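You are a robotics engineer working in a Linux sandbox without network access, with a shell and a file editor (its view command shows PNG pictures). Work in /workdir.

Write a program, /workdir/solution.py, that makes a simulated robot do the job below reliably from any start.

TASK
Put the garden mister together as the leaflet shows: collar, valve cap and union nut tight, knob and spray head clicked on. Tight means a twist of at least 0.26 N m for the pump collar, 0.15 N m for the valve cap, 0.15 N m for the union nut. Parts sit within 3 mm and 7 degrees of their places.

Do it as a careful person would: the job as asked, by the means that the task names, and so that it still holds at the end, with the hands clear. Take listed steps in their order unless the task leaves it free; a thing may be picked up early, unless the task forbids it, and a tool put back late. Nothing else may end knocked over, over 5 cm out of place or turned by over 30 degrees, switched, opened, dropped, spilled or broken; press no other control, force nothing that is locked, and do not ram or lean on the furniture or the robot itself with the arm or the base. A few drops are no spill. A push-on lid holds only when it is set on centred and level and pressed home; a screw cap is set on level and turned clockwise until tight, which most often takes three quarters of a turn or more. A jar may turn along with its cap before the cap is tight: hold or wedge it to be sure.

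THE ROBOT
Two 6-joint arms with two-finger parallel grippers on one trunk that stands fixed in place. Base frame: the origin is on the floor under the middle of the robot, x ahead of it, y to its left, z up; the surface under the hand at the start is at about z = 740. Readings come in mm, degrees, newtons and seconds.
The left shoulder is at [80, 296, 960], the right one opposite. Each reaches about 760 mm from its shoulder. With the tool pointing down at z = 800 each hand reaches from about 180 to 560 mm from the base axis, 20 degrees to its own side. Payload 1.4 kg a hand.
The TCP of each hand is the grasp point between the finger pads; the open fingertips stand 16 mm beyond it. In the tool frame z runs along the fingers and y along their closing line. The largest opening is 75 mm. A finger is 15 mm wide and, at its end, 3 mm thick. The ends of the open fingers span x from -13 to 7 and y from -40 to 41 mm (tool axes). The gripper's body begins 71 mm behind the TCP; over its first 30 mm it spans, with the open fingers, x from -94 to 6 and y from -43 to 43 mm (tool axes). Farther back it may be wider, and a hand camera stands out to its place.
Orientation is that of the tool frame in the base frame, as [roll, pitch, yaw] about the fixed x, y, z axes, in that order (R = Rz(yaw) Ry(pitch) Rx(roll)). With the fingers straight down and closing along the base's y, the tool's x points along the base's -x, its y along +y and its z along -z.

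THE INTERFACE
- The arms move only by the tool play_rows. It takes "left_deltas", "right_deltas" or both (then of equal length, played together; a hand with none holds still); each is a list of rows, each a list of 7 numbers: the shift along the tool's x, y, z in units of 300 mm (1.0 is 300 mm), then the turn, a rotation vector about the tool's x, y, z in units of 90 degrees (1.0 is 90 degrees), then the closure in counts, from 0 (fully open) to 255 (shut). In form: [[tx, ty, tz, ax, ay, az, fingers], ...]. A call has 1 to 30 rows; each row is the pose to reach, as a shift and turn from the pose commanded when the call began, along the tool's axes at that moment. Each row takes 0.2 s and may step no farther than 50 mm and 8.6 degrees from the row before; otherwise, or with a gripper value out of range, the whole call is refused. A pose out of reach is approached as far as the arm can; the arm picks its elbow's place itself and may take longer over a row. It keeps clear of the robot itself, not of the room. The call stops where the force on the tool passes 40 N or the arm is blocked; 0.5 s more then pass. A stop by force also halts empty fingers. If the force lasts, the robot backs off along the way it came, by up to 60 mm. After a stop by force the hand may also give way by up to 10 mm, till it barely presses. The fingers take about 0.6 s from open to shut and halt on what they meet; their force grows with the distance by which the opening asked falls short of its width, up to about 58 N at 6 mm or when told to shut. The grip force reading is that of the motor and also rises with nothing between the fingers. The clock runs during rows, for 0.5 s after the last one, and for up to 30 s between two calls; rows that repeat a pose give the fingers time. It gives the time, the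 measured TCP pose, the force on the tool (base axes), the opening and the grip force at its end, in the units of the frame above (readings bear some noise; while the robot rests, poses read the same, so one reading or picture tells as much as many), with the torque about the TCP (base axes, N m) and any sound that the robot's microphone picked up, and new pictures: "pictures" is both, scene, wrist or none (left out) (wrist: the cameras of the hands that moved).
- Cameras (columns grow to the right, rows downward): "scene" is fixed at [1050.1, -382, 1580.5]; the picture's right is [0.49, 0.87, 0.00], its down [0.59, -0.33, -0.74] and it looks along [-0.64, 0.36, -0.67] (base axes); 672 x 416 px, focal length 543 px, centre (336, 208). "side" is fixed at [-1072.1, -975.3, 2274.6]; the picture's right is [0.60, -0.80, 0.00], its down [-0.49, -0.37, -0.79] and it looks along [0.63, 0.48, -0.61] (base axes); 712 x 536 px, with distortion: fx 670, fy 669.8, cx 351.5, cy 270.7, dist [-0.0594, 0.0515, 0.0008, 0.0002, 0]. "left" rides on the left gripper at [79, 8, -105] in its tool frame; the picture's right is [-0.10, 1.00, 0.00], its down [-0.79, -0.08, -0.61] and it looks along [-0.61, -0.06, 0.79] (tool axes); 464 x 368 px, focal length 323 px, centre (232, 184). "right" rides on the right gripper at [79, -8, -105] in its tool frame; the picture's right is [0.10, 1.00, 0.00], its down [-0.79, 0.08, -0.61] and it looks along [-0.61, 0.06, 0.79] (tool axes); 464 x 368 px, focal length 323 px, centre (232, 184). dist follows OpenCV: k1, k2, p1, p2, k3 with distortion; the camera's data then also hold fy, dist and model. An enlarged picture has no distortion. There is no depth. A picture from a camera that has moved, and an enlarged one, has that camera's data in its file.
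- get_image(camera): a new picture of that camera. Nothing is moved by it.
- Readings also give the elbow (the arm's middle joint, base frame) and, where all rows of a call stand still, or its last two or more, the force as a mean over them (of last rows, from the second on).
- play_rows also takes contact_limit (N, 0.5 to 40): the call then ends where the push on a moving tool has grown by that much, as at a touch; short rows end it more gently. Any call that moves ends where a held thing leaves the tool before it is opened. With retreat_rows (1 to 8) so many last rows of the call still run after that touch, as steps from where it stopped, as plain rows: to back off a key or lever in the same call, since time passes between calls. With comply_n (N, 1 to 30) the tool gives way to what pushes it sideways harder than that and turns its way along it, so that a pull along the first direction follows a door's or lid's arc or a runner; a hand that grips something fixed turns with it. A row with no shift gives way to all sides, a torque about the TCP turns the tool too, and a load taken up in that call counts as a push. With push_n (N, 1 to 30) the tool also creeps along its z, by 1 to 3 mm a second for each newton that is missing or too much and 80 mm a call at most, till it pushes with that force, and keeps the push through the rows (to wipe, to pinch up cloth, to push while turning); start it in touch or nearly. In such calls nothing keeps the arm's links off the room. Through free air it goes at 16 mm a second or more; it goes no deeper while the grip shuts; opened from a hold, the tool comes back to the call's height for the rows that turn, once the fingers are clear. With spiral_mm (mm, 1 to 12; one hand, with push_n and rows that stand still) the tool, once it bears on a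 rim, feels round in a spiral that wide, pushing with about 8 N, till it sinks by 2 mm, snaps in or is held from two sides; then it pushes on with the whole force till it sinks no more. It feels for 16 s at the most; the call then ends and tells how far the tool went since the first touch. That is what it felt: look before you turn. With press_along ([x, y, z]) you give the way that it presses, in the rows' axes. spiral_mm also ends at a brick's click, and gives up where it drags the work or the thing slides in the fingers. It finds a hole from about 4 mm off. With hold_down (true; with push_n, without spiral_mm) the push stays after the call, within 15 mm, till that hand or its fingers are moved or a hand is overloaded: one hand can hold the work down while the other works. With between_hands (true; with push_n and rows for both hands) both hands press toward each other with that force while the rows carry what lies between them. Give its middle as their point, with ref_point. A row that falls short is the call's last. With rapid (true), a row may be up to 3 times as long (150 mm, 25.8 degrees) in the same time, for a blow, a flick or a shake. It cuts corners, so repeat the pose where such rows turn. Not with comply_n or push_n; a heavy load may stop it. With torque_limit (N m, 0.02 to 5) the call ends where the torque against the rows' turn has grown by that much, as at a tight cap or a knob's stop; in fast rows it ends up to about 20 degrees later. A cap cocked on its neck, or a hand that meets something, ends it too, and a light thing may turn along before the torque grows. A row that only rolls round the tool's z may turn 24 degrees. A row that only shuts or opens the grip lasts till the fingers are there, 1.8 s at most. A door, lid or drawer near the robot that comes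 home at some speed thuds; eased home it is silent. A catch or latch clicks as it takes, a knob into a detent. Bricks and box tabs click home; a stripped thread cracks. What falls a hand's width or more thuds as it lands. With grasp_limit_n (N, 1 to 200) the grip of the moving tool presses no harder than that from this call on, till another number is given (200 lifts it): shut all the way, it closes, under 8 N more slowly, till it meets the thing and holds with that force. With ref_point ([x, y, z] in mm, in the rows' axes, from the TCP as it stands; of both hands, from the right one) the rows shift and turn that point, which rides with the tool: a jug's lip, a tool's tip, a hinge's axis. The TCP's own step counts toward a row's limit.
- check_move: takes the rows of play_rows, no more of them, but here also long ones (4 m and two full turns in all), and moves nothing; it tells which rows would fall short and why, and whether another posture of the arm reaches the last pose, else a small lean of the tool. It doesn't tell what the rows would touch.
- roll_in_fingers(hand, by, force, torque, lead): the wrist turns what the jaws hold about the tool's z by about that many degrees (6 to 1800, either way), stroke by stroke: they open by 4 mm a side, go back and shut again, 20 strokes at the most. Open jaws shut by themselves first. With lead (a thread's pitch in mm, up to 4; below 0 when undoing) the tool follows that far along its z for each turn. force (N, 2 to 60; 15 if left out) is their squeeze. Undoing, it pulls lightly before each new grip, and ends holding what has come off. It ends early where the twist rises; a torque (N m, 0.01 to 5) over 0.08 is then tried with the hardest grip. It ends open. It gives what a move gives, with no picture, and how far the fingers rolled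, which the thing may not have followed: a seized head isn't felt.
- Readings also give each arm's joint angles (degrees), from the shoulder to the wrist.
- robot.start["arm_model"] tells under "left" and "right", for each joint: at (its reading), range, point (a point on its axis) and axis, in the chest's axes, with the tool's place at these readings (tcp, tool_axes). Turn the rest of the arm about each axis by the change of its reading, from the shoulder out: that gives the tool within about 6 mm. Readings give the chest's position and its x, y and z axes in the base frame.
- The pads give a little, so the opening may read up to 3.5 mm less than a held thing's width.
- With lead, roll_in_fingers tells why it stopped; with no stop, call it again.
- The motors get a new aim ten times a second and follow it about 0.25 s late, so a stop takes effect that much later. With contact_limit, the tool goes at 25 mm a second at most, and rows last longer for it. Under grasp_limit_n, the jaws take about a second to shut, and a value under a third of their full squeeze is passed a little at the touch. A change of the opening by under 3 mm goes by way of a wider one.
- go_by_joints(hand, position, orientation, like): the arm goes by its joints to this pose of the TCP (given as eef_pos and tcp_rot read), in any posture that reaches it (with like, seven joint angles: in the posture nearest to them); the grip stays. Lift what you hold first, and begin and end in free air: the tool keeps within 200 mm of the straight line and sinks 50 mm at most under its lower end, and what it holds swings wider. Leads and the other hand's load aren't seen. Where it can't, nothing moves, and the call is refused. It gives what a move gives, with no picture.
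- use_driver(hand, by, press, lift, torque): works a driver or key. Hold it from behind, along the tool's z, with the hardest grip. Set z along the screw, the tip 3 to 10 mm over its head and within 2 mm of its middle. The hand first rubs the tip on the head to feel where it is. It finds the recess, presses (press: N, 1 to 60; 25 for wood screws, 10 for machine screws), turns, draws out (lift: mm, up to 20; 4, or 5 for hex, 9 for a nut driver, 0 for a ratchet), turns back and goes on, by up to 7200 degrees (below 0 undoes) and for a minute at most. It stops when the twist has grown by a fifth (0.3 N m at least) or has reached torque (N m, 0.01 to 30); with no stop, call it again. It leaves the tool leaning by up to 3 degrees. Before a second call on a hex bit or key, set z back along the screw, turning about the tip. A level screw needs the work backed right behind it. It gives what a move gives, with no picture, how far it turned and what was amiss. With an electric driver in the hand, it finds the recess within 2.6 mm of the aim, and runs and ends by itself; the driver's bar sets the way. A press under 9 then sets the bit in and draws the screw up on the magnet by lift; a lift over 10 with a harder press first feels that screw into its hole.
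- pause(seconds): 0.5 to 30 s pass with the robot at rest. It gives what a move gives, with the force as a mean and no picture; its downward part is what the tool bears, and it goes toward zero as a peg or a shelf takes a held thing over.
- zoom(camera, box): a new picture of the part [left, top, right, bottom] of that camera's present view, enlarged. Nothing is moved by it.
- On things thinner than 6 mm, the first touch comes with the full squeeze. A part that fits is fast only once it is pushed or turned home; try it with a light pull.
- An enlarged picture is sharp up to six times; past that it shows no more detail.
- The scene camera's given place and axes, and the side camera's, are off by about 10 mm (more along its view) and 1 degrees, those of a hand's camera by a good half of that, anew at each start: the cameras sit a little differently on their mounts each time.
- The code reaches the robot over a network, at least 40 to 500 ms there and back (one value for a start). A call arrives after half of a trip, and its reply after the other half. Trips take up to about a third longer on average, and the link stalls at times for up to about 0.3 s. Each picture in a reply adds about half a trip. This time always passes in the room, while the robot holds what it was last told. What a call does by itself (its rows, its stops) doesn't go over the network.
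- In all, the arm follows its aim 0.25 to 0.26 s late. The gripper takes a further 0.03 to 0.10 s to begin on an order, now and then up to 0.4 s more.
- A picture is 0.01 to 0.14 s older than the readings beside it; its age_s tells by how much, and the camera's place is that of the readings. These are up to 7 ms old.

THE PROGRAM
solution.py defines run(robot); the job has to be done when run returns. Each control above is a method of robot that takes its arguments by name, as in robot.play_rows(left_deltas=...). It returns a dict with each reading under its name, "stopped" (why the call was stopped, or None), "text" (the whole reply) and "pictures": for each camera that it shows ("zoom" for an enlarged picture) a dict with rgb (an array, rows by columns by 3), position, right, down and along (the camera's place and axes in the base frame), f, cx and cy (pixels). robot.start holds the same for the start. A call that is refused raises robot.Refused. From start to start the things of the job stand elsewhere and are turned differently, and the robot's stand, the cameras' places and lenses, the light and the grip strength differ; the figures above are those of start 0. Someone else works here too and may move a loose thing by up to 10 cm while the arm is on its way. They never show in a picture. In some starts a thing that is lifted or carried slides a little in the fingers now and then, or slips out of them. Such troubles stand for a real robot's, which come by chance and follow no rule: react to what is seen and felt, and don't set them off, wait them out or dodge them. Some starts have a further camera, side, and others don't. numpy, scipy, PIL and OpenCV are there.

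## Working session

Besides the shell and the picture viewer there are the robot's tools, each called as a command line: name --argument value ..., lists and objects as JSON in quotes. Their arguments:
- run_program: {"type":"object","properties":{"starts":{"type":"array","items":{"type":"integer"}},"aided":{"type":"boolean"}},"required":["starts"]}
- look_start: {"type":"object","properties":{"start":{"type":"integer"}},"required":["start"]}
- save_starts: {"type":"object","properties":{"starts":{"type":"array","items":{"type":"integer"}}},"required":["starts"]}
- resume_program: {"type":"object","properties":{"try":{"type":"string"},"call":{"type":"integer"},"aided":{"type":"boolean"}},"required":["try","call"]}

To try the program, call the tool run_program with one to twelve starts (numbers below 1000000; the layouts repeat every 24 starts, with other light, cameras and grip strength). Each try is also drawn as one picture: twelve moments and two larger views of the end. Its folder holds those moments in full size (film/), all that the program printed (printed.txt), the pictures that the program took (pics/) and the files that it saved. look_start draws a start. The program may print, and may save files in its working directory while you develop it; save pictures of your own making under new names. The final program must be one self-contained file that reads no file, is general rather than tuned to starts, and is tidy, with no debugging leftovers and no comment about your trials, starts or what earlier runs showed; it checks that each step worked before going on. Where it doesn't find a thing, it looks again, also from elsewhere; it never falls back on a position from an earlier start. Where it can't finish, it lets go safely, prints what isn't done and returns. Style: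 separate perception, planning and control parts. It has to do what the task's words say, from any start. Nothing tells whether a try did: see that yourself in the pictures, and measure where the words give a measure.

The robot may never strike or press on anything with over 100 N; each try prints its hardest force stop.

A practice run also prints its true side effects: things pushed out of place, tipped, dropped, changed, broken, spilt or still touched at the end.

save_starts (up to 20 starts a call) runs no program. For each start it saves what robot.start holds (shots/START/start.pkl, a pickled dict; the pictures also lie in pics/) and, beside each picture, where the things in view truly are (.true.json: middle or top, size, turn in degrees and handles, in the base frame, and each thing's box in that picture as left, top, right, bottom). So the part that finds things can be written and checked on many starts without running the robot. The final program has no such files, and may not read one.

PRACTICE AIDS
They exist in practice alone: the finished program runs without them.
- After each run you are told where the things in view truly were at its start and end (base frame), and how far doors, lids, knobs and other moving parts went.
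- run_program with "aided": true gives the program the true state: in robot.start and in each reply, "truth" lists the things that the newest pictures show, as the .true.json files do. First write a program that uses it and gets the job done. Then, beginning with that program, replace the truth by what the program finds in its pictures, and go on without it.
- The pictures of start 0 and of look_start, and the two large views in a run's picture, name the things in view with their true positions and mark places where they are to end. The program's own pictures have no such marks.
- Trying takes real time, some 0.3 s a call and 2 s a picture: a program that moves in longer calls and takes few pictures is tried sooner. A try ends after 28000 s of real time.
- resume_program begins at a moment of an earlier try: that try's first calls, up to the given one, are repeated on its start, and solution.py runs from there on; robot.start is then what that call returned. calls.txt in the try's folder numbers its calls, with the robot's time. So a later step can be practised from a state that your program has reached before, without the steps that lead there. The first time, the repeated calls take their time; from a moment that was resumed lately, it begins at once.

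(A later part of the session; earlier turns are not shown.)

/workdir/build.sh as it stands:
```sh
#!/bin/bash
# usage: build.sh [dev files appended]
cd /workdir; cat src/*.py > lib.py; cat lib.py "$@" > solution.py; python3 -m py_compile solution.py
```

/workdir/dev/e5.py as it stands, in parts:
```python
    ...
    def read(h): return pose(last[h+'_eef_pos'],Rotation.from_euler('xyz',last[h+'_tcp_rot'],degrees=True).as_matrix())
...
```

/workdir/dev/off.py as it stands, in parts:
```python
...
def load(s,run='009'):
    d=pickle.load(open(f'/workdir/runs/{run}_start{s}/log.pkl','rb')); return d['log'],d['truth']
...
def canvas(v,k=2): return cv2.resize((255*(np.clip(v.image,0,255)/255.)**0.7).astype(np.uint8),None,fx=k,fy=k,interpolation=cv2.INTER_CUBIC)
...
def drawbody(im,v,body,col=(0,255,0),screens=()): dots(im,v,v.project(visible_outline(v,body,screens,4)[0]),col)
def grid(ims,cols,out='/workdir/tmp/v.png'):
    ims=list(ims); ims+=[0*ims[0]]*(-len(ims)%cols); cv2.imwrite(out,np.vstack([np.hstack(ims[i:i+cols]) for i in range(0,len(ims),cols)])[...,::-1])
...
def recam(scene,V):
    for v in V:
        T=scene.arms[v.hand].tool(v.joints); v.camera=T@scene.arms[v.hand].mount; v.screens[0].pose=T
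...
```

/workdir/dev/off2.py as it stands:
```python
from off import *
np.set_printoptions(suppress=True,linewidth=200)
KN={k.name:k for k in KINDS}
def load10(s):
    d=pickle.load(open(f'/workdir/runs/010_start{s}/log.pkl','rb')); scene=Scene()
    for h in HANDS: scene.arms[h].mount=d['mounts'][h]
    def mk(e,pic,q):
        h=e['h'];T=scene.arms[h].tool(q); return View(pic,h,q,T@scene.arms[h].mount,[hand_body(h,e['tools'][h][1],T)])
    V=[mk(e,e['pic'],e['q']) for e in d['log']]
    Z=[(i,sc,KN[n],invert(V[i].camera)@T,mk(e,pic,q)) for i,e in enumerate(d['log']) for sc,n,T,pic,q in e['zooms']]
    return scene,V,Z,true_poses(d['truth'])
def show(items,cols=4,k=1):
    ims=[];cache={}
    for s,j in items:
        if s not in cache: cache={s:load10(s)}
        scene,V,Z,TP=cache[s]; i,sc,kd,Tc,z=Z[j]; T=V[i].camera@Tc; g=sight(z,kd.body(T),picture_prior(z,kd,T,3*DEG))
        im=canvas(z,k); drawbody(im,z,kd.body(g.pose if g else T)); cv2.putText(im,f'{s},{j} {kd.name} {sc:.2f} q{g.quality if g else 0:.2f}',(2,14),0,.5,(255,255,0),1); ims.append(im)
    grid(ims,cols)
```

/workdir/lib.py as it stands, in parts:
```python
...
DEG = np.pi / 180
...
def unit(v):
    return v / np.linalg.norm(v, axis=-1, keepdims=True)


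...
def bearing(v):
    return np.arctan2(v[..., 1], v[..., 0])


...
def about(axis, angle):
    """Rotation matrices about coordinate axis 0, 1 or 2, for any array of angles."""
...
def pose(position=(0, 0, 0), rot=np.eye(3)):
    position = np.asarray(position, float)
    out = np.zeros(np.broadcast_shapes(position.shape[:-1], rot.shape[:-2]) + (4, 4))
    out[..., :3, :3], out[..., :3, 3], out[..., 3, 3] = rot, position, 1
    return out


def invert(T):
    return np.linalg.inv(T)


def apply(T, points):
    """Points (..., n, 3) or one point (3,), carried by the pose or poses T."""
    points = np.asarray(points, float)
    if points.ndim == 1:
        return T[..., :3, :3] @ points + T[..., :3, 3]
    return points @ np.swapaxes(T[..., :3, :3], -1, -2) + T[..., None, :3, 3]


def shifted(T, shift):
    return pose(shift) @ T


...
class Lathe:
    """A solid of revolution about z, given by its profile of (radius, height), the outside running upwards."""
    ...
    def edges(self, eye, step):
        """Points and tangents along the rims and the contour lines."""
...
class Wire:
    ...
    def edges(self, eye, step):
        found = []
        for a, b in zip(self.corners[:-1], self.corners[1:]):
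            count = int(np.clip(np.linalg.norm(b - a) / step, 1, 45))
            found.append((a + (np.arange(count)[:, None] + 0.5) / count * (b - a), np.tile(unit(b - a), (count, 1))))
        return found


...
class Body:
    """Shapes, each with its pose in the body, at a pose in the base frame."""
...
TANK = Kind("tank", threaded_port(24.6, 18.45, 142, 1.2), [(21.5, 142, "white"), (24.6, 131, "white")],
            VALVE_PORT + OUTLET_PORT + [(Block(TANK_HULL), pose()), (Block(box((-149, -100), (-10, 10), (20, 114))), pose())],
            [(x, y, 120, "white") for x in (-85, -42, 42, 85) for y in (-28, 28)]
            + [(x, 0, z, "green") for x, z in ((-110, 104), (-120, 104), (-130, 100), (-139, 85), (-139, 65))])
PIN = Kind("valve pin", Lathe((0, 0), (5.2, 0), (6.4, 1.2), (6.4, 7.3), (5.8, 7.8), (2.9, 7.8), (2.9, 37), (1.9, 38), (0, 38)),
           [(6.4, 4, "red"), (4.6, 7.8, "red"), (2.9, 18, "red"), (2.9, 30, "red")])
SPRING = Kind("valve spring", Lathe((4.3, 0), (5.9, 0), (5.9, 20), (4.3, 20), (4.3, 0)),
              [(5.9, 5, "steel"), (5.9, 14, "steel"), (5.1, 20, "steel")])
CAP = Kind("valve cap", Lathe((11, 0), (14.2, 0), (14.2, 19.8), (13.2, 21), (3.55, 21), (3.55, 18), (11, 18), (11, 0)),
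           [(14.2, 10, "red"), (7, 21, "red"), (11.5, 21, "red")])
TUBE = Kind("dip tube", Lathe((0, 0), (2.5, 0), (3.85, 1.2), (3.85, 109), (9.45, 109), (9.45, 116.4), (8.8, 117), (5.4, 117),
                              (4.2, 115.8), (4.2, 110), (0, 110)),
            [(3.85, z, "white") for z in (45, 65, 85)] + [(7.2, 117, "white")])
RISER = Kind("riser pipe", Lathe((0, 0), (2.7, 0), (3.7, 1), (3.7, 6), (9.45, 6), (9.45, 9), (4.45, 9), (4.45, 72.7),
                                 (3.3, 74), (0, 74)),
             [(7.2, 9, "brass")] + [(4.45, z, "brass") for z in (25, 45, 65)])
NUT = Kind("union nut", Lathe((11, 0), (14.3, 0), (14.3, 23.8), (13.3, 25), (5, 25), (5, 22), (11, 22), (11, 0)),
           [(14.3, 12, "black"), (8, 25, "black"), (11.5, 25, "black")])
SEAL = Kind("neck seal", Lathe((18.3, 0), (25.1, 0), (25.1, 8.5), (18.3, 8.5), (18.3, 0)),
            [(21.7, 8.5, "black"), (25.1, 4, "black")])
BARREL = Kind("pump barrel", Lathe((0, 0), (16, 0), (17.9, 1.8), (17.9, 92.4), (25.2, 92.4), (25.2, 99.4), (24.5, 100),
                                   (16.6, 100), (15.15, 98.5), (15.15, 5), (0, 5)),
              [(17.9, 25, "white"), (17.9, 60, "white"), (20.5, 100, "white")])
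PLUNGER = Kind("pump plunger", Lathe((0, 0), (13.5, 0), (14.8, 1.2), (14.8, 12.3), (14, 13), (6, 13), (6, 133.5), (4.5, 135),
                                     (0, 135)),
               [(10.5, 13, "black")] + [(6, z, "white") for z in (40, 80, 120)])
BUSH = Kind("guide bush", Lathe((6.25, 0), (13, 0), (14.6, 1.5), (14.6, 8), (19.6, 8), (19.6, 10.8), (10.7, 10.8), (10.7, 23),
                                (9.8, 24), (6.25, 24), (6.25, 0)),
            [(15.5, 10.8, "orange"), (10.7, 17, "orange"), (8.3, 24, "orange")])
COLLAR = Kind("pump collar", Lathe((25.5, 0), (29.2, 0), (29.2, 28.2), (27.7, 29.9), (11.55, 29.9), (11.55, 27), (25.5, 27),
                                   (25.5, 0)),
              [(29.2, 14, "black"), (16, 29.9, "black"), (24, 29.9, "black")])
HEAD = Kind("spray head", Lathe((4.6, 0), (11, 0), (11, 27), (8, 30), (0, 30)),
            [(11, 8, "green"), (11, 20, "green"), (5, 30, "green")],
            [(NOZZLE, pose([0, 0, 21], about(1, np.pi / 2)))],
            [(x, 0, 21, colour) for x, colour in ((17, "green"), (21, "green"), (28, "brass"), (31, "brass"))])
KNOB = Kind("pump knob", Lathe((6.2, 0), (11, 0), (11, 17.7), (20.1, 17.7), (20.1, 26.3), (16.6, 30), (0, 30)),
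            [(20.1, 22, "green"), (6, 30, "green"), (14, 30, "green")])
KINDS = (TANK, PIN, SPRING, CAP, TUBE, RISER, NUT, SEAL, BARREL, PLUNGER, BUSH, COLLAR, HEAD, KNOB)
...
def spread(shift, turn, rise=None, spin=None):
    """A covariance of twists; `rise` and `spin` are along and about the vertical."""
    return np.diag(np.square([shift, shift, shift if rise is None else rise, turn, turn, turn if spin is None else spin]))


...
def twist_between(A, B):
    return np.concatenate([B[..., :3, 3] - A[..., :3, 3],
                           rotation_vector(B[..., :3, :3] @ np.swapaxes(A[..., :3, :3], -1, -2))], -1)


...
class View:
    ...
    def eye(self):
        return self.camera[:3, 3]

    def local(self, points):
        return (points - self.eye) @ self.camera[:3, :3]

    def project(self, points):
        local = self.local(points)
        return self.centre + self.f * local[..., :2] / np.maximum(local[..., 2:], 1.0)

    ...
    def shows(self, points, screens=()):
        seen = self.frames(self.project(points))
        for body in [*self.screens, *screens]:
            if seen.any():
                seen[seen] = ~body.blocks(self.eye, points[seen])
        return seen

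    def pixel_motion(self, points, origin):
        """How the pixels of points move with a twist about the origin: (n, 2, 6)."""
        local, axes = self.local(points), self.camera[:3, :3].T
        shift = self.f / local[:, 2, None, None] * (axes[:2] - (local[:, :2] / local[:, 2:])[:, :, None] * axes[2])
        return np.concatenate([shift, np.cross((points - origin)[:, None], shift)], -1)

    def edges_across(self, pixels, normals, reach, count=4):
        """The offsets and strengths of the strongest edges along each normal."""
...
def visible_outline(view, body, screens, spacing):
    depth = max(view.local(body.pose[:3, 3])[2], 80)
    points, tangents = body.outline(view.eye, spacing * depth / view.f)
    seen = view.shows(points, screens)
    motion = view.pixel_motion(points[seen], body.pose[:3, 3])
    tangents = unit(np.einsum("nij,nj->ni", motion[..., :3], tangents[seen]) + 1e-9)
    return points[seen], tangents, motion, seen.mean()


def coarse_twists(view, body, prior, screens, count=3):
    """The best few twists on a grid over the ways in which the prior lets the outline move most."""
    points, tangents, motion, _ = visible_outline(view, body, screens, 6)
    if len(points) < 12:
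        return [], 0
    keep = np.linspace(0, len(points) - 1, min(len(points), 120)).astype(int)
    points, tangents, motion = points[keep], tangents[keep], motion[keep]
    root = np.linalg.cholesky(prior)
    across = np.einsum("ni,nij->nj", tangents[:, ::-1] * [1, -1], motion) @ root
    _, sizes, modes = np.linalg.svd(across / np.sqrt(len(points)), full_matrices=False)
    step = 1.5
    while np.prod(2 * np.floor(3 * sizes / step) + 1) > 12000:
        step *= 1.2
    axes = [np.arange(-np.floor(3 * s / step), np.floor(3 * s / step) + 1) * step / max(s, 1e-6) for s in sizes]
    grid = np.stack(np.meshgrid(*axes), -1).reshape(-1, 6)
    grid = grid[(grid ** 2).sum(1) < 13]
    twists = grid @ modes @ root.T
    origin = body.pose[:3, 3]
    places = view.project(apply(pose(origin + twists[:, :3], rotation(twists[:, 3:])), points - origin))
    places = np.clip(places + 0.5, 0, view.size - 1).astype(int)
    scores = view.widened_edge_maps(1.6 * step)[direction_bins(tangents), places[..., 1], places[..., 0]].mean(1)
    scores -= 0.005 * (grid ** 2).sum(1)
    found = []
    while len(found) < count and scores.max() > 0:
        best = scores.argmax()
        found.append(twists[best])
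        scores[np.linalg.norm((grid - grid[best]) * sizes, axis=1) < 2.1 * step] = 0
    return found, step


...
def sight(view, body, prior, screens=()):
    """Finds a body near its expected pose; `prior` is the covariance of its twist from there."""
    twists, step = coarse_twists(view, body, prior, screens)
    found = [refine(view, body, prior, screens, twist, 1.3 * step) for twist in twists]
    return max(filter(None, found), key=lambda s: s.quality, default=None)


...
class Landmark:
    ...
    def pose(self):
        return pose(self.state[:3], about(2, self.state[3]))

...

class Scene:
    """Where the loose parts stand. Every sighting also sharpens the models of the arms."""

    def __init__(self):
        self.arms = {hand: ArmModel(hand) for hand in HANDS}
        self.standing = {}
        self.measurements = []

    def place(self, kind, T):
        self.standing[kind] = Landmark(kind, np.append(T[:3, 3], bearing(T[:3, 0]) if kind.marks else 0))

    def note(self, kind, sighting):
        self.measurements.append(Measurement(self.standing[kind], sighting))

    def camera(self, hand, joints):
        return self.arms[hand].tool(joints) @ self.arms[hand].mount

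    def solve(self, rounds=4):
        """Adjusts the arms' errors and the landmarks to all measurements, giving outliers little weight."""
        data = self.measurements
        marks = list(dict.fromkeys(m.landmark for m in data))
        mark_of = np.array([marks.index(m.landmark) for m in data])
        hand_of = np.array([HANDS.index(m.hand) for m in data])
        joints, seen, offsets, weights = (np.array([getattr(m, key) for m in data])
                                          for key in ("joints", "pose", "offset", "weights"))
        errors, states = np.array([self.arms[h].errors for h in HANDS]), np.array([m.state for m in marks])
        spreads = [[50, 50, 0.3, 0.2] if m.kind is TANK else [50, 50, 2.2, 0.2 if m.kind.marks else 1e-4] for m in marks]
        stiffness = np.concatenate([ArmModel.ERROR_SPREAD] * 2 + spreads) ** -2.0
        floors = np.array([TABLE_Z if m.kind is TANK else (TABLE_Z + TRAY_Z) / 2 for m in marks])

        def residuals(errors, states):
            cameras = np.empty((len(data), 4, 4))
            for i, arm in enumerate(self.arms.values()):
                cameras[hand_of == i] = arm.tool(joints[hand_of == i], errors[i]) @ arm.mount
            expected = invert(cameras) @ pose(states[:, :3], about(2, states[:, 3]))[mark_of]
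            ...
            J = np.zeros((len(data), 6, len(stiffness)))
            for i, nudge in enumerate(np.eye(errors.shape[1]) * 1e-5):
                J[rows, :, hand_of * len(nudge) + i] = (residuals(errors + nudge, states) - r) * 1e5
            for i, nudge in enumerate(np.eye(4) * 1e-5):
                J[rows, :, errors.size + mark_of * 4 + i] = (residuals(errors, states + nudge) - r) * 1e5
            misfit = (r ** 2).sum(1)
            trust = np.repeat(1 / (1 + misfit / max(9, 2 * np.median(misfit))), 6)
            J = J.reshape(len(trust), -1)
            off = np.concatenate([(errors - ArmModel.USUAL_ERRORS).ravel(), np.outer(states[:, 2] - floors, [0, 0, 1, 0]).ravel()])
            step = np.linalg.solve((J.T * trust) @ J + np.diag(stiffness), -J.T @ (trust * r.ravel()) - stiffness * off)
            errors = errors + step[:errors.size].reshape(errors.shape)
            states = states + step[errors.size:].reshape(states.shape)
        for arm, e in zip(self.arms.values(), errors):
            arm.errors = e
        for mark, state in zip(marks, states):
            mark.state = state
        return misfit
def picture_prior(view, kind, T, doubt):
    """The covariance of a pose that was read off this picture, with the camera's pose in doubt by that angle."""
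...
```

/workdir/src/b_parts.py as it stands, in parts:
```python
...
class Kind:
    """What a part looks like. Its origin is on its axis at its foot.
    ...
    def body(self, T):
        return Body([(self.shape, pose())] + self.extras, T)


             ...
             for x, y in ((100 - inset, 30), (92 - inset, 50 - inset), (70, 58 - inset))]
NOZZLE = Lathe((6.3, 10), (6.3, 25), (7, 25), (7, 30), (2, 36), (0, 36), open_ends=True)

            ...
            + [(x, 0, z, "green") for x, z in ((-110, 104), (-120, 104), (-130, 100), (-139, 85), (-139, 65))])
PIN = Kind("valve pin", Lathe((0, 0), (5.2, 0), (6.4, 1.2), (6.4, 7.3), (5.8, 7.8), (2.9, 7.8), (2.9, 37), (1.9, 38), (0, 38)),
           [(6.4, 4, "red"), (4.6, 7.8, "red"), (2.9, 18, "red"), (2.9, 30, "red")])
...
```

View /workdir/tmp/v.png

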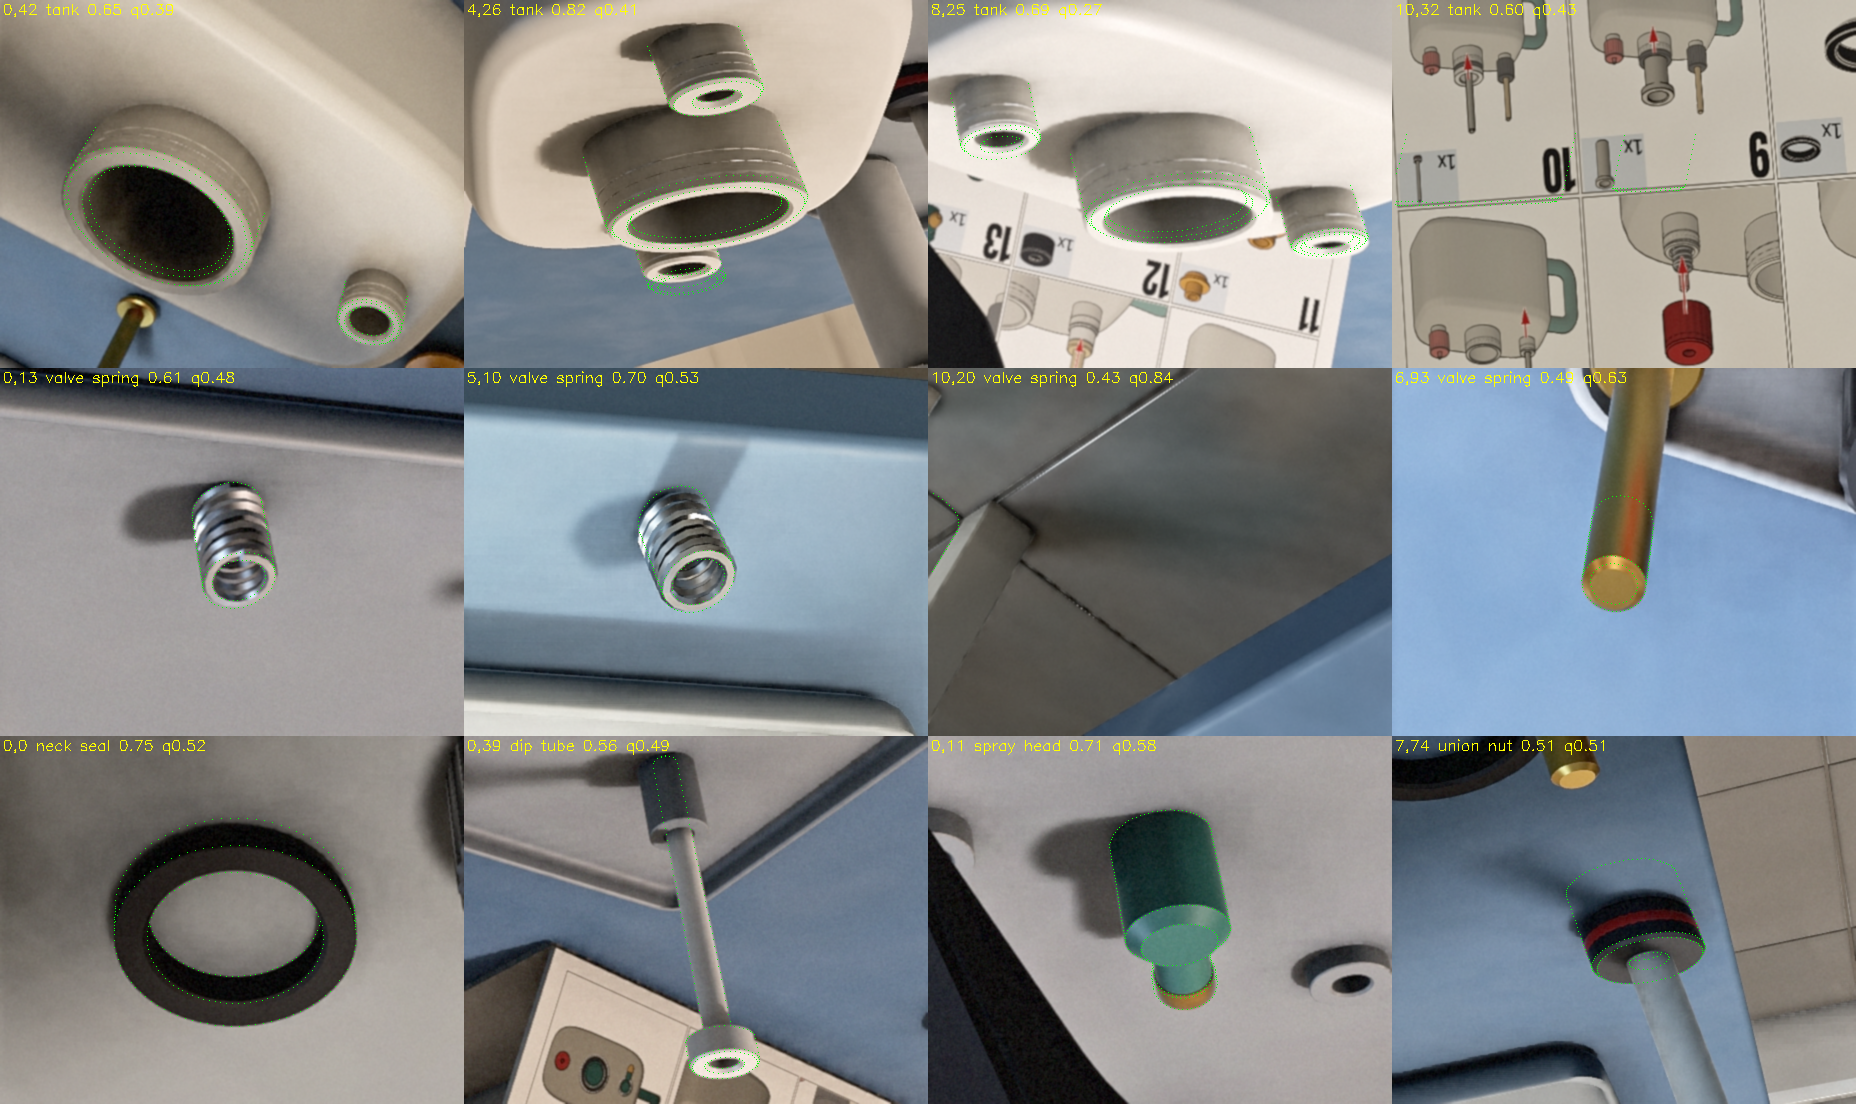

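```bash
cd /workdir && cat > dev/shapes.py <<'E'
from off2 import *
import lib,inspect,re
src=inspect.getsource(Scene).replace("[50, 50, 0.3, 0.2] if m.kind is TANK else [50, 50, 2.2, 0.2 if m.kind.marks else 1e-4]","[50,50,1e-3,.2] if m.kind.marks else [1e-3,1e-3,1e-3,1e-4]").replace("class Scene","class Anchored").replace("states[:, 2] - floors","0*floors")
exec(src,lib.__dict__)
I4=pose()
def port(o,b,t,c,d): return Lathe((o,120),(o,t-c),(o-c,t),(b+d,t),(b,t-d),(b,115),open_ends=True)
def L(*p,**k): return [(Lathe(*p,**k),I4)]
M={
TANK:(dict(o=24.6,b=18.45,t=142,c=1.2,d=1.3,po=10.5,vb=6.75,ob=4.25,vt=137.5,ot=137.5,pc=.8,pd=1.3,vx=67,ox=67),lambda o,b,t,c,d,po,vb,ob,vt,ot,pc,pd,vx,ox:[(port(o,b,t,c,d),I4),(port(po,vb,vt,pc,pd),pose([vx,0,0])),(port(po,ob,ot,pc,pd),pose([-ox,0,0]))]+TANK.extras[2:]),
PIN:(dict(a=6.4,c=1.2,h=7.3,e=.55,s=2.9,t=38,k=1.),lambda a,c,h,e,s,t,k:L((0,0),(a-c,0),(a,c),(a,h),(a-e,h+e),(s,h+e),(s,t-k),(s-k,t),(0,t))),
SPRING:(dict(i=4.3,o=5.9,t=20),lambda i,o,t:L((i,0),(o,0),(o,t),(i,t),(i,0))),
CAP:(dict(o=14.2,t=21,c=1.1,i=3.55),lambda o,t,c,i:L((11,0),(o,0),(o,t-c),(o-c,t),(i,t),(i,18),(11,18),(11,0))),
NUT:(dict(o=14.3,t=25,c=1.1,i=5.),lambda o,t,c,i:L((11,0),(o,0),(o,t-c),(o-c,t),(i,t),(i,22),(11,22),(11,0))),
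COLLAR:(dict(o=29.2,t=29.9,c=1.6,i=11.55,u=27),lambda o,t,c,i,u:L((25.5,0),(o,0),(o,t-c),(o-c,t),(i,t),(i,u),(25.5,u),(25.5,0))),
TUBE:(dict(s=3.85,u=109,o=9.45,t=117,c=.6,i=4.2,d=1.2),lambda s,u,o,t,c,i,d:L((s,30),(s,u),(o,u),(o,t-c),(o-c,t),(i+d,t),(i,t-d),(i,110),(0,110),open_ends=True)),
RISER:(dict(u=6,o=9.45,f=9,s=4.45,t=74,c=1.2),lambda u,o,f,s,t,c:L((0,0),(2.7,0),(3.7,1),(3.7,u),(o,u),(o,f),(s,f),(s,t-c),(s-c,t),(0,t))),
SEAL:(dict(i=18.3,o=25.1,t=8.6,u=1.5,b=.01),lambda i,o,t,u,b:L((i,b),(o,u),(o,t),(i,t),(i,b))),
BARREL:(dict(s=17.9,k=1.8,u=92.4,o=25.2,t=100,c=.65,i=15.15,d=1.5),lambda s,k,u,o,t,c,i,d:L((0,0),(s-k,0),(s,k),(s,u),(o,u),(o,t-c),(o-c,t),(i+d,t),(i,t-d),(i,5),(0,5))),
PLUNGER:(dict(o=14.8,k=1.25,h=13,e=.75,s=6,t=135,c=1.5),lambda o,k,h,e,s,t,c:L((0,0),(o-k,0),(o,k),(o,h-e),(o-e,h),(s,h),(s,t-c),(s-c,t),(0,t))),
BUSH:(dict(a=14.6,k=1.5,u=8,o=19.6,f=10.8,s=10.7,t=24,c=.95,i=6.25),lambda a,k,u,o,f,s,t,c,i:L((i,0),(a-k,0),(a,k),(a,u),(o,u),(o,f),(s,f),(s,t-c),(s-c,t),(i,t),(i,0))),
KNOB:(dict(s=11,u=17.7,o=20.1,h=26.3,a=16.6,t=30),lambda s,u,o,h,a,t:L((6.2,0),(s,0),(s,u),(o,u),(o,h),(a,t),(0,t))),
HEAD:(dict(o=11,h=27,a=8,t=30,z=21,n=6.3,b=7,x1=25,x2=30,x3=36,tip=2),lambda o,h,a,t,z,n,b,x1,x2,x3,tip:L((4.6,0),(o,0),(o,h),(a,t),(0,t))+[(Lathe((n,10),(n,x1),(b,x1),(b,x2),(tip,x3),(0,x3),open_ends=True),pose([0,0,z],about(1,np.pi/2)))]),
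}
def raw(pieces,T,eye,step):
    P=[];G=[]
    for sh,seat in pieces:
        U=T@seat
        for p,t in sh.edges(apply(invert(U),eye),step): P.append(apply(U,p));G.append(t@U[:3,:3].T)
    return np.concatenate(P),np.concatenate(G)
R,AR=pickle.load(open('/workdir/tmp/r10.pkl','rb'))
P={k:{n:float(x) for n,x in M[k][0].items()} for k in M}
for it in range(5):
    HH={k:np.zeros((len(P[k]),)*2) for k in M}; GG={k:np.zeros(len(P[k])) for k in M}; Q={k:[] for k in M}; MIS=[]
    for s in range(12):
        _,V,Z,TP=load10(s); scene=lib.Anchored(); scene.arms=AR[s]; recam(scene,V+[z[-1] for z in Z]); G=[]
        for k in KINDS: scene.place(k,TP[k])
        for r,(i,sc,k,Tc,z) in zip([r for r in R if r[0]==s],Z):
            if not r[4] or r[6]<.8: continue
            T=V[i].camera@Tc; T=pose(T[:3,3],about(2,bearing(T[:3,0]) if k.marks else 0)); T=shifted(T,apply(V[i].camera@Tc,k.centre)-apply(T,k.centre)); T=shifted(T,(T[:3,3]-z.eye)*((TP[k][2,3]-z.eye[2])/(T[2,3]-z.eye[2])-1))
            g=sight(z,Body(M[k][1](**P[k]),T),picture_prior(z,k,T,.6*DEG)+spread(.5,0))
            if g and g.quality>.25: scene.note(k,g); G.append((k,z,invert(z.camera)@g.pose,g.quality))
        mis=scene.solve(8); MIS+=list(mis); recam(scene,[g[1] for g in G])
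        for (k,z,Tc,q),m in zip(G,mis):
            Q[k].append(q)
            if m>25: continue
            T=z.camera@Tc; pieces=M[k][1](**P[k]); step=3*z.local(T[:3,3])[2]/z.f; X,t=raw(pieces,T,z.eye,step); ok=z.shows(X,[Body(pieces,T)])
            mo=z.pixel_motion(X[ok],T[:3,3]); tg=unit(np.einsum('nij,nj->ni',mo[...,:3],t[ok])); n=tg[:,::-1]*[1,-1]; J=np.einsum('ni,nij->nj',n,mo); cols=[]
            for name in P[k]:
                X2=raw(M[k][1](**{**P[k],name:P[k][name]+1e-5}),T,z.eye,step)[0]
                cols.append(((X2-X)[ok]*J[:,:3]).sum(1)*1e5 if X2.shape==X.shape else 0*J[:,0])
            J=np.c_[J,np.array(cols).T]; sig=[3,2,1.4,1,.8][it]; off,st=z.edges_across(z.project(X[ok]),n,3*sig+1); mt=st*np.exp(-.5*(off/sig)**2); w=mt/(mt.sum(1,keepdims=True)+.3)*8/len(J)*10
            H=(J.T*w.sum(1))@J; g=J.T@(w*off).sum(1); K=invert(spread(1.,.4*DEG,spin=.05)); H[:6,:6]+=K; g[:6]+=K@twist_between(T,scene.standing[k].pose)
            A=H[6:,:6]@invert(H[:6,:6]); HH[k]+=H[6:,6:]-A@H[:6,6:]; GG[k]+=g[6:]-A@g[:6]
    print('iter',it,'misfit',np.median(MIS).round(2),(np.array(MIS)>20).sum(),len(MIS))
    for k in M:
        d=np.linalg.solve(HH[k]+np.eye(len(GG[k]))*2,GG[k])
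        for n,x in zip(P[k],d): P[k][n]+=x*1.3
        if it==4: print(k.name,f'q{np.median(Q[k]):.2f}',' '.join(f'{n}={x:.2f}({e:+.2f})' for (n,x),e in zip(P[k].items(),d)))
pickle.dump(AR,open('/workdir/tmp/arms010.pkl','wb'))
E
cd dev && time python3 shapes.py
```

```text
iter 0 misfit 2.41 7 522
iter 1 misfit 1.05 8 522
iter 2 misfit 0.78 6 523
iter 3 misfit 0.65 4 522
iter 4 misfit 0.67 6 522
tank q0.45 o=25.74(+0.15) b=19.09(+0.11) t=139.68(-0.54) c=0.62(-0.02) d=1.54(+0.01) po=10.95(+0.05) vb=6.69(+0.03) ob=4.40(+0.02) vt=133.79(-0.59) ot=134.79(-0.57) pc=0.78(+0.02) pd=1.11(+0.01) vx=68.17(+0.41) ox=67.59(+0.31)
valve pin q0.80 a=6.47(+0.01) c=-0.34(-0.36) h=6.41(-0.36) e=-0.02(+0.00) s=2.93(+0.00) t=37.94(-0.32) k=0.96(+0.01)
valve spring q0.56 i=4.65(+0.04) o=5.94(+0.02) t=19.23(-0.09)
valve cap q0.74 o=14.57(+0.01) t=20.95(+0.00) c=1.04(+0.01) i=3.64(+0.00)
union nut q0.74 o=14.56(+0.01) t=24.88(-0.00) c=1.05(+0.01) i=5.11(+0.00)
pump collar q0.64 o=29.73(+0.03) t=29.41(-0.02) c=1.67(+0.04) i=11.69(-0.00) u=26.82(-0.06)
dip tube q0.78 s=4.10(+0.01) u=107.86(-0.03) o=9.56(+0.01) t=116.06(-0.04) c=-0.03(-0.01) i=4.09(-0.02) d=0.28(-0.03)
riser pipe q0.80 u=5.51(-0.09) o=9.48(+0.01) f=8.41(-0.11) s=4.46(+0.01) t=73.39(-0.06) c=1.19(+0.01)
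neck seal q0.56 i=18.43(-0.04) o=25.41(+0.04) t=8.30(+0.02) u=1.11(+0.11) b=-0.17(+0.12)
pump barrel q0.77 s=18.07(+0.03) k=0.05(+0.02) u=91.49(+0.04) o=25.51(+0.01) t=99.12(+0.04) c=0.06(+0.00) i=15.33(+0.01) d=1.48(+0.01)
pump plunger q0.76 o=14.91(-0.00) k=1.03(+0.03) h=12.83(+0.01) e=-0.02(-0.00) s=6.02(+0.01) t=134.95(+0.07) c=1.49(+0.01)
guide bush q0.77 a=15.00(+0.06) k=0.30(+0.01) u=7.17(-0.02) o=19.99(+0.01) f=9.79(-0.03) s=10.98(+0.01) t=23.01(-0.02) c=0.98(+0.01) i=6.34(+0.00)
pump knob q0.74 s=11.03(+0.07) u=17.55(-0.05) o=19.93(+0.01) h=25.97(-0.05) a=16.45(+0.01) t=29.56(-0.06)
spray head q0.76 o=10.93(+0.01) h=26.61(+0.01) a=7.98(+0.00) t=29.71(-0.01) z=20.66(-0.01) n=5.95(-0.00) b=6.45(+0.01) x1=23.93(+0.01) x2=29.91(+0.03) x3=35.96(+0.02) tip=2.37(+0.01)
real	3m8.436s
user	3m16.235s
sys	0m1.187s
```

```bash
cd /workdir && python3 - <<'E'
s=open('src/b_parts.py').read()
a=s.index('PIN = Kind('); b=s.index('KINDS = ')
s=s[:a]+'''PIN = Kind("valve pin", Lathe((0, 0), (6.45, 0), (6.45, 6.4), (2.95, 6.4), (2.95, 36.8), (2, 37.8), (0, 37.8)),
           [(6.45, 3, "red"), (4.7, 6.4, "red"), (2.95, 18, "red"), (2.95, 30, "red")])
SPRING = Kind("valve spring", Lathe((4.65, 0), (5.95, 0), (5.95, 19.3), (4.65, 19.3), (4.65, 0)),
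              [(5.95, 5, "steel"), (5.95, 14, "steel"), (5.3, 19.3, "steel")])
CAP = Kind("valve cap", Lathe((11.5, 0), (14.55, 0), (14.55, 19.9), (13.5, 21), (3.65, 21), (3.65, 18), (11.5, 18), (11.5, 0)),
           [(14.55, 10, "red"), (7, 21, "red"), (11.5, 21, "red")])
TUBE = Kind("dip tube", Lathe((0, 0), (4.1, 0), (4.1, 108), (9.55, 108), (9.55, 116.1), (4.3, 116.1), (4.3, 110), (0, 110)),
            [(4.1, z, "white") for z in (45, 65, 85)] + [(7.2, 116.1, "white")])
RISER = Kind("riser pipe", Lathe((0, 0), (3.7, 0), (3.7, 5.5), (9.5, 5.5), (9.5, 8.4), (4.47, 8.4), (4.47, 72.2), (3.28, 73.4),
                                 (0, 73.4)),
             [(7.2, 8.4, "brass")] + [(4.47, z, "brass") for z in (25, 45, 65)])
NUT = Kind("union nut", Lathe((11.5, 0), (14.55, 0), (14.55, 23.85), (13.5, 24.9), (5.1, 24.9), (5.1, 22), (11.5, 22), (11.5, 0)),
           [(14.55, 12, "black"), (8, 24.9, "black"), (11.5, 24.9, "black")])
SEAL = Kind("neck seal", Lathe((18.4, 0), (25.45, 1.2), (25.45, 8.3), (18.4, 8.3), (18.4, 0)),
            [(21.9, 8.3, "black"), (25.45, 5, "black")])
BARREL = Kind("pump barrel", Lathe((0, 0), (18.07, 0), (18.07, 91.5), (25.5, 91.5), (25.5, 99.15), (16.8, 99.15), (15.33, 97.7),
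                                   (15.33, 5), (0, 5)),
              [(18.07, 25, "white"), (18.07, 60, "white"), (21, 99.15, "white")])
PLUNGER = Kind("pump plunger", Lathe((0, 0), (13.9, 0), (14.9, 1), (14.9, 12.85), (6, 12.85), (6, 133.5), (4.5, 135), (0, 135)),
               [(10.5, 12.85, "black")] + [(6, z, "white") for z in (40, 80, 120)])
BUSH = Kind("guide bush", Lathe((6.35, 0), (15, 0), (15, 7.2), (20, 7.2), (20, 9.8), (11, 9.8), (11, 22), (10, 23), (6.35, 23),
                                (6.35, 0)),
            [(15.5, 9.8, "orange"), (11, 16, "orange"), (8.3, 23, "orange")])
COLLAR = Kind("pump collar", Lathe((26.5, 0), (29.75, 0), (29.75, 27.7), (28.05, 29.4), (11.7, 29.4), (11.7, 26.8), (26.5, 26.8),
                                   (26.5, 0)),
              [(29.75, 14, "black"), (16, 29.4, "black"), (24, 29.4, "black")])
HEAD = Kind("spray head", Lathe((4.6, 0), (10.95, 0), (10.95, 26.65), (8, 29.7), (0, 29.7)),
            [(10.95, 8, "green"), (10.95, 20, "green"), (5, 29.7, "green")],
            [(NOZZLE, pose([0, 0, 20.7], about(1, np.pi / 2)))],
            [(x, 0, 20.7, colour) for x, colour in ((16, "green"), (20, "green"), (27, "brass"), (31, "brass"))])
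KNOB = Kind("pump knob", Lathe((6.2, 0), (11, 0), (11, 17.55), (19.95, 17.55), (19.95, 26), (16.45, 29.55), (0, 29.55)),
            [(19.95, 22, "green"), (6, 29.55, "green"), (14, 29.55, "green")])
'''+s[b:]
s=s.replace("NOZZLE = Lathe((6.3, 10), (6.3, 25), (7, 25), (7, 30), (2, 36), (0, 36), open_ends=True)","NOZZLE = Lathe((5.95, 10), (5.95, 24), (6.45, 24), (6.45, 30), (2.4, 36), (0, 36), open_ends=True)")
open('src/b_parts.py','w').write(s)
E
./build.sh; cat > dev/tankfit.py <<'E'
from off2 import *
s=open('/workdir/dev/shapes.py').read(); exec(s[s.index('import lib'):s.index('R,AR=')])
R,_=pickle.load(open('/workdir/tmp/r10.pkl','rb')); AR=pickle.load(open('/workdir/tmp/arms010.pkl','rb'))
P=dict(o=25.9,b=19.2,t=139.,c=.6,d=1.5,po=11.,vb=6.7,ob=4.4,vt=133.,ot=134.,pc=.8,pd=1.1,vx=68.5,ox=68.); build=M[TANK][1]; D=[];ST=[]
for s in range(12):
    _,V,Z,TP=load10(s); scene=lib.Anchored(); scene.arms=AR[s]; recam(scene,V+[z[-1] for z in Z]); zs=[]
    for k in KINDS: scene.place(k,TP[k])
    for r,(i,sc,k,Tc,z) in zip([r for r in R if r[0]==s],Z):
        if not r[4] or r[6]<.8: continue
        if k is TANK: zs.append(z); continue
        g=sight(z,k.body(TP[k]),spread(2,.6*DEG,spin=.03))
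        if g and g.quality>.45: scene.note(k,g)
    scene.solve(8); recam(scene,V+zs); ST.append(np.r_[TP[TANK][:3,3],bearing(TP[TANK][:3,0])])
    D+=[(s,v) for v in zs+[v for v in V if v.shows(apply(TP[TANK],np.array([[0,0,142.],[67,0,142],[-67,0,142]]))).sum()>=2]]
ST=np.array(ST); S0=ST.copy(); n=len(P)
for it in range(6):
    H=np.eye(n+36)*.5; G=np.zeros(n+36); Q=[]; pieces=build(**P); ims=[]
    for s,z in D:
        T0=pose(ST[s,:3],about(2,ST[s,3])); g=sight(z,Body(pieces,T0),spread(2.,.6*DEG))
        if not g or g.quality<.3: continue
        T=g.pose; Q.append(g.quality); step=3*z.local(T[:3,3])[2]/z.f; X,t=raw(pieces,T,z.eye,step); ok=z.shows(X,[Body(pieces,T)])
        mo=z.pixel_motion(X[ok],T[:3,3]); tg=unit(np.einsum('nij,nj->ni',mo[...,:3],t[ok])); nn=tg[:,::-1]*[1,-1]; J=np.einsum('ni,nij->nj',nn,mo); cols=[]
        for name in P:
            X2=raw(build(**{**P,name:P[name]+1e-5}),T,z.eye,step)[0]; cols.append(((X2-X)[ok]*J[:,:3]).sum(1)*1e5 if X2.shape==X.shape else 0*J[:,0])
        Js=np.zeros((len(J),n+36)); Js[:,:n]=np.array(cols).T; Js[:,n+3*s:n+3*s+3]=J[:,[0,1,5]]*[1,1,.01]
        J=np.c_[J,Js]; sig=[3,2,1.4,1,.8,.8][it]; off,st=z.edges_across(z.project(X[ok]),nn,3*sig+1); mt=st*np.exp(-.5*(off/sig)**2); w=mt/(mt.sum(1,keepdims=True)+.3)*80/len(J)*(1 if z.f>400 else .2)
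        h=(J.T*w.sum(1))@J; gg=J.T@(w*off).sum(1); K=invert(spread(1.,.3*DEG)); h[:6,:6]+=K; gg[:6]+=K@twist_between(T,T0)
        A=h[6:,:6]@invert(h[:6,:6]); H+=h[6:,6:]-A@h[:6,6:]; G+=gg[6:]-A@gg[:6]
        if z.f>1200 and it==5: im=canvas(z,1); drawbody(im,z,Body(pieces,T)); ims.append(im)
    d=np.linalg.solve(H,G)
    for k,x in zip(P,d): P[k]+=x
    ST[:,[0,1,3]]+=d[n:].reshape(-1,3)*[1,1,.01]
    print(len(Q),np.median(Q).round(2),' '.join(f'{k}={x:.2f}' for k,x in P.items()))
print(np.array([np.r_[about(2,-a[3])@(a-b)[:3],(a-b)[3]/DEG] for a,b in zip(ST,S0)]).round(1).T); grid(ims[:8],4)
E
rm -f tmp/v.png; cd dev && time python3 tankfit.py
```

```text
54 0.53 o=25.81 b=19.24 t=139.08 c=0.45 d=1.53 po=10.94 vb=6.78 ob=4.32 vt=132.56 ot=134.00 pc=0.64 pd=0.93 vx=68.09 ox=67.63
54 0.53 o=25.84 b=19.26 t=139.13 c=0.40 d=1.52 po=10.97 vb=6.78 ob=4.35 vt=132.48 ot=134.04 pc=0.61 pd=0.96 vx=67.98 ox=67.51
54 0.53 o=25.88 b=19.24 t=139.12 c=0.36 d=1.43 po=11.00 vb=6.75 ob=4.37 vt=132.50 ot=134.07 pc=0.68 pd=1.04 vx=67.98 ox=67.56
54 0.54 o=25.92 b=19.19 t=139.11 c=0.27 d=1.31 po=11.03 vb=6.75 ob=4.41 vt=132.55 ot=134.07 pc=0.77 pd=1.08 vx=67.86 ox=67.54
54 0.55 o=25.96 b=19.18 t=139.23 c=0.12 d=1.23 po=11.04 vb=6.76 ob=4.45 vt=132.49 ot=134.32 pc=0.80 pd=1.07 vx=67.77 ox=67.56
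54 0.56 o=26.00 b=19.19 t=139.47 c=0.02 d=1.17 po=11.04 vb=6.76 ob=4.45 vt=132.39 ot=134.84 pc=0.80 pd=1.04 vx=67.76 ox=67.69
[[ 3.1  1.9  1.6  0.7  0.9  2.5  2.   2.6  1.8  2.4  1.8 -0. ]
 [-1.4  0.2 -0.3 -0.4  0.4 -0.6  1.   0.3 -1.  -0.6  0.6  0.4]
 [ 0.   0.   0.   0.   0.   0.   0.   0.   0.   0.   0.   0. ]
 [-0.6 -0.4  0.3 -0.   0.6 -0.1 -0.4 -0.1  0.2 -0.4 -0.1  0.5]]
real	0m52.110s
user	1m3.092s
sys	0m1.087s
```

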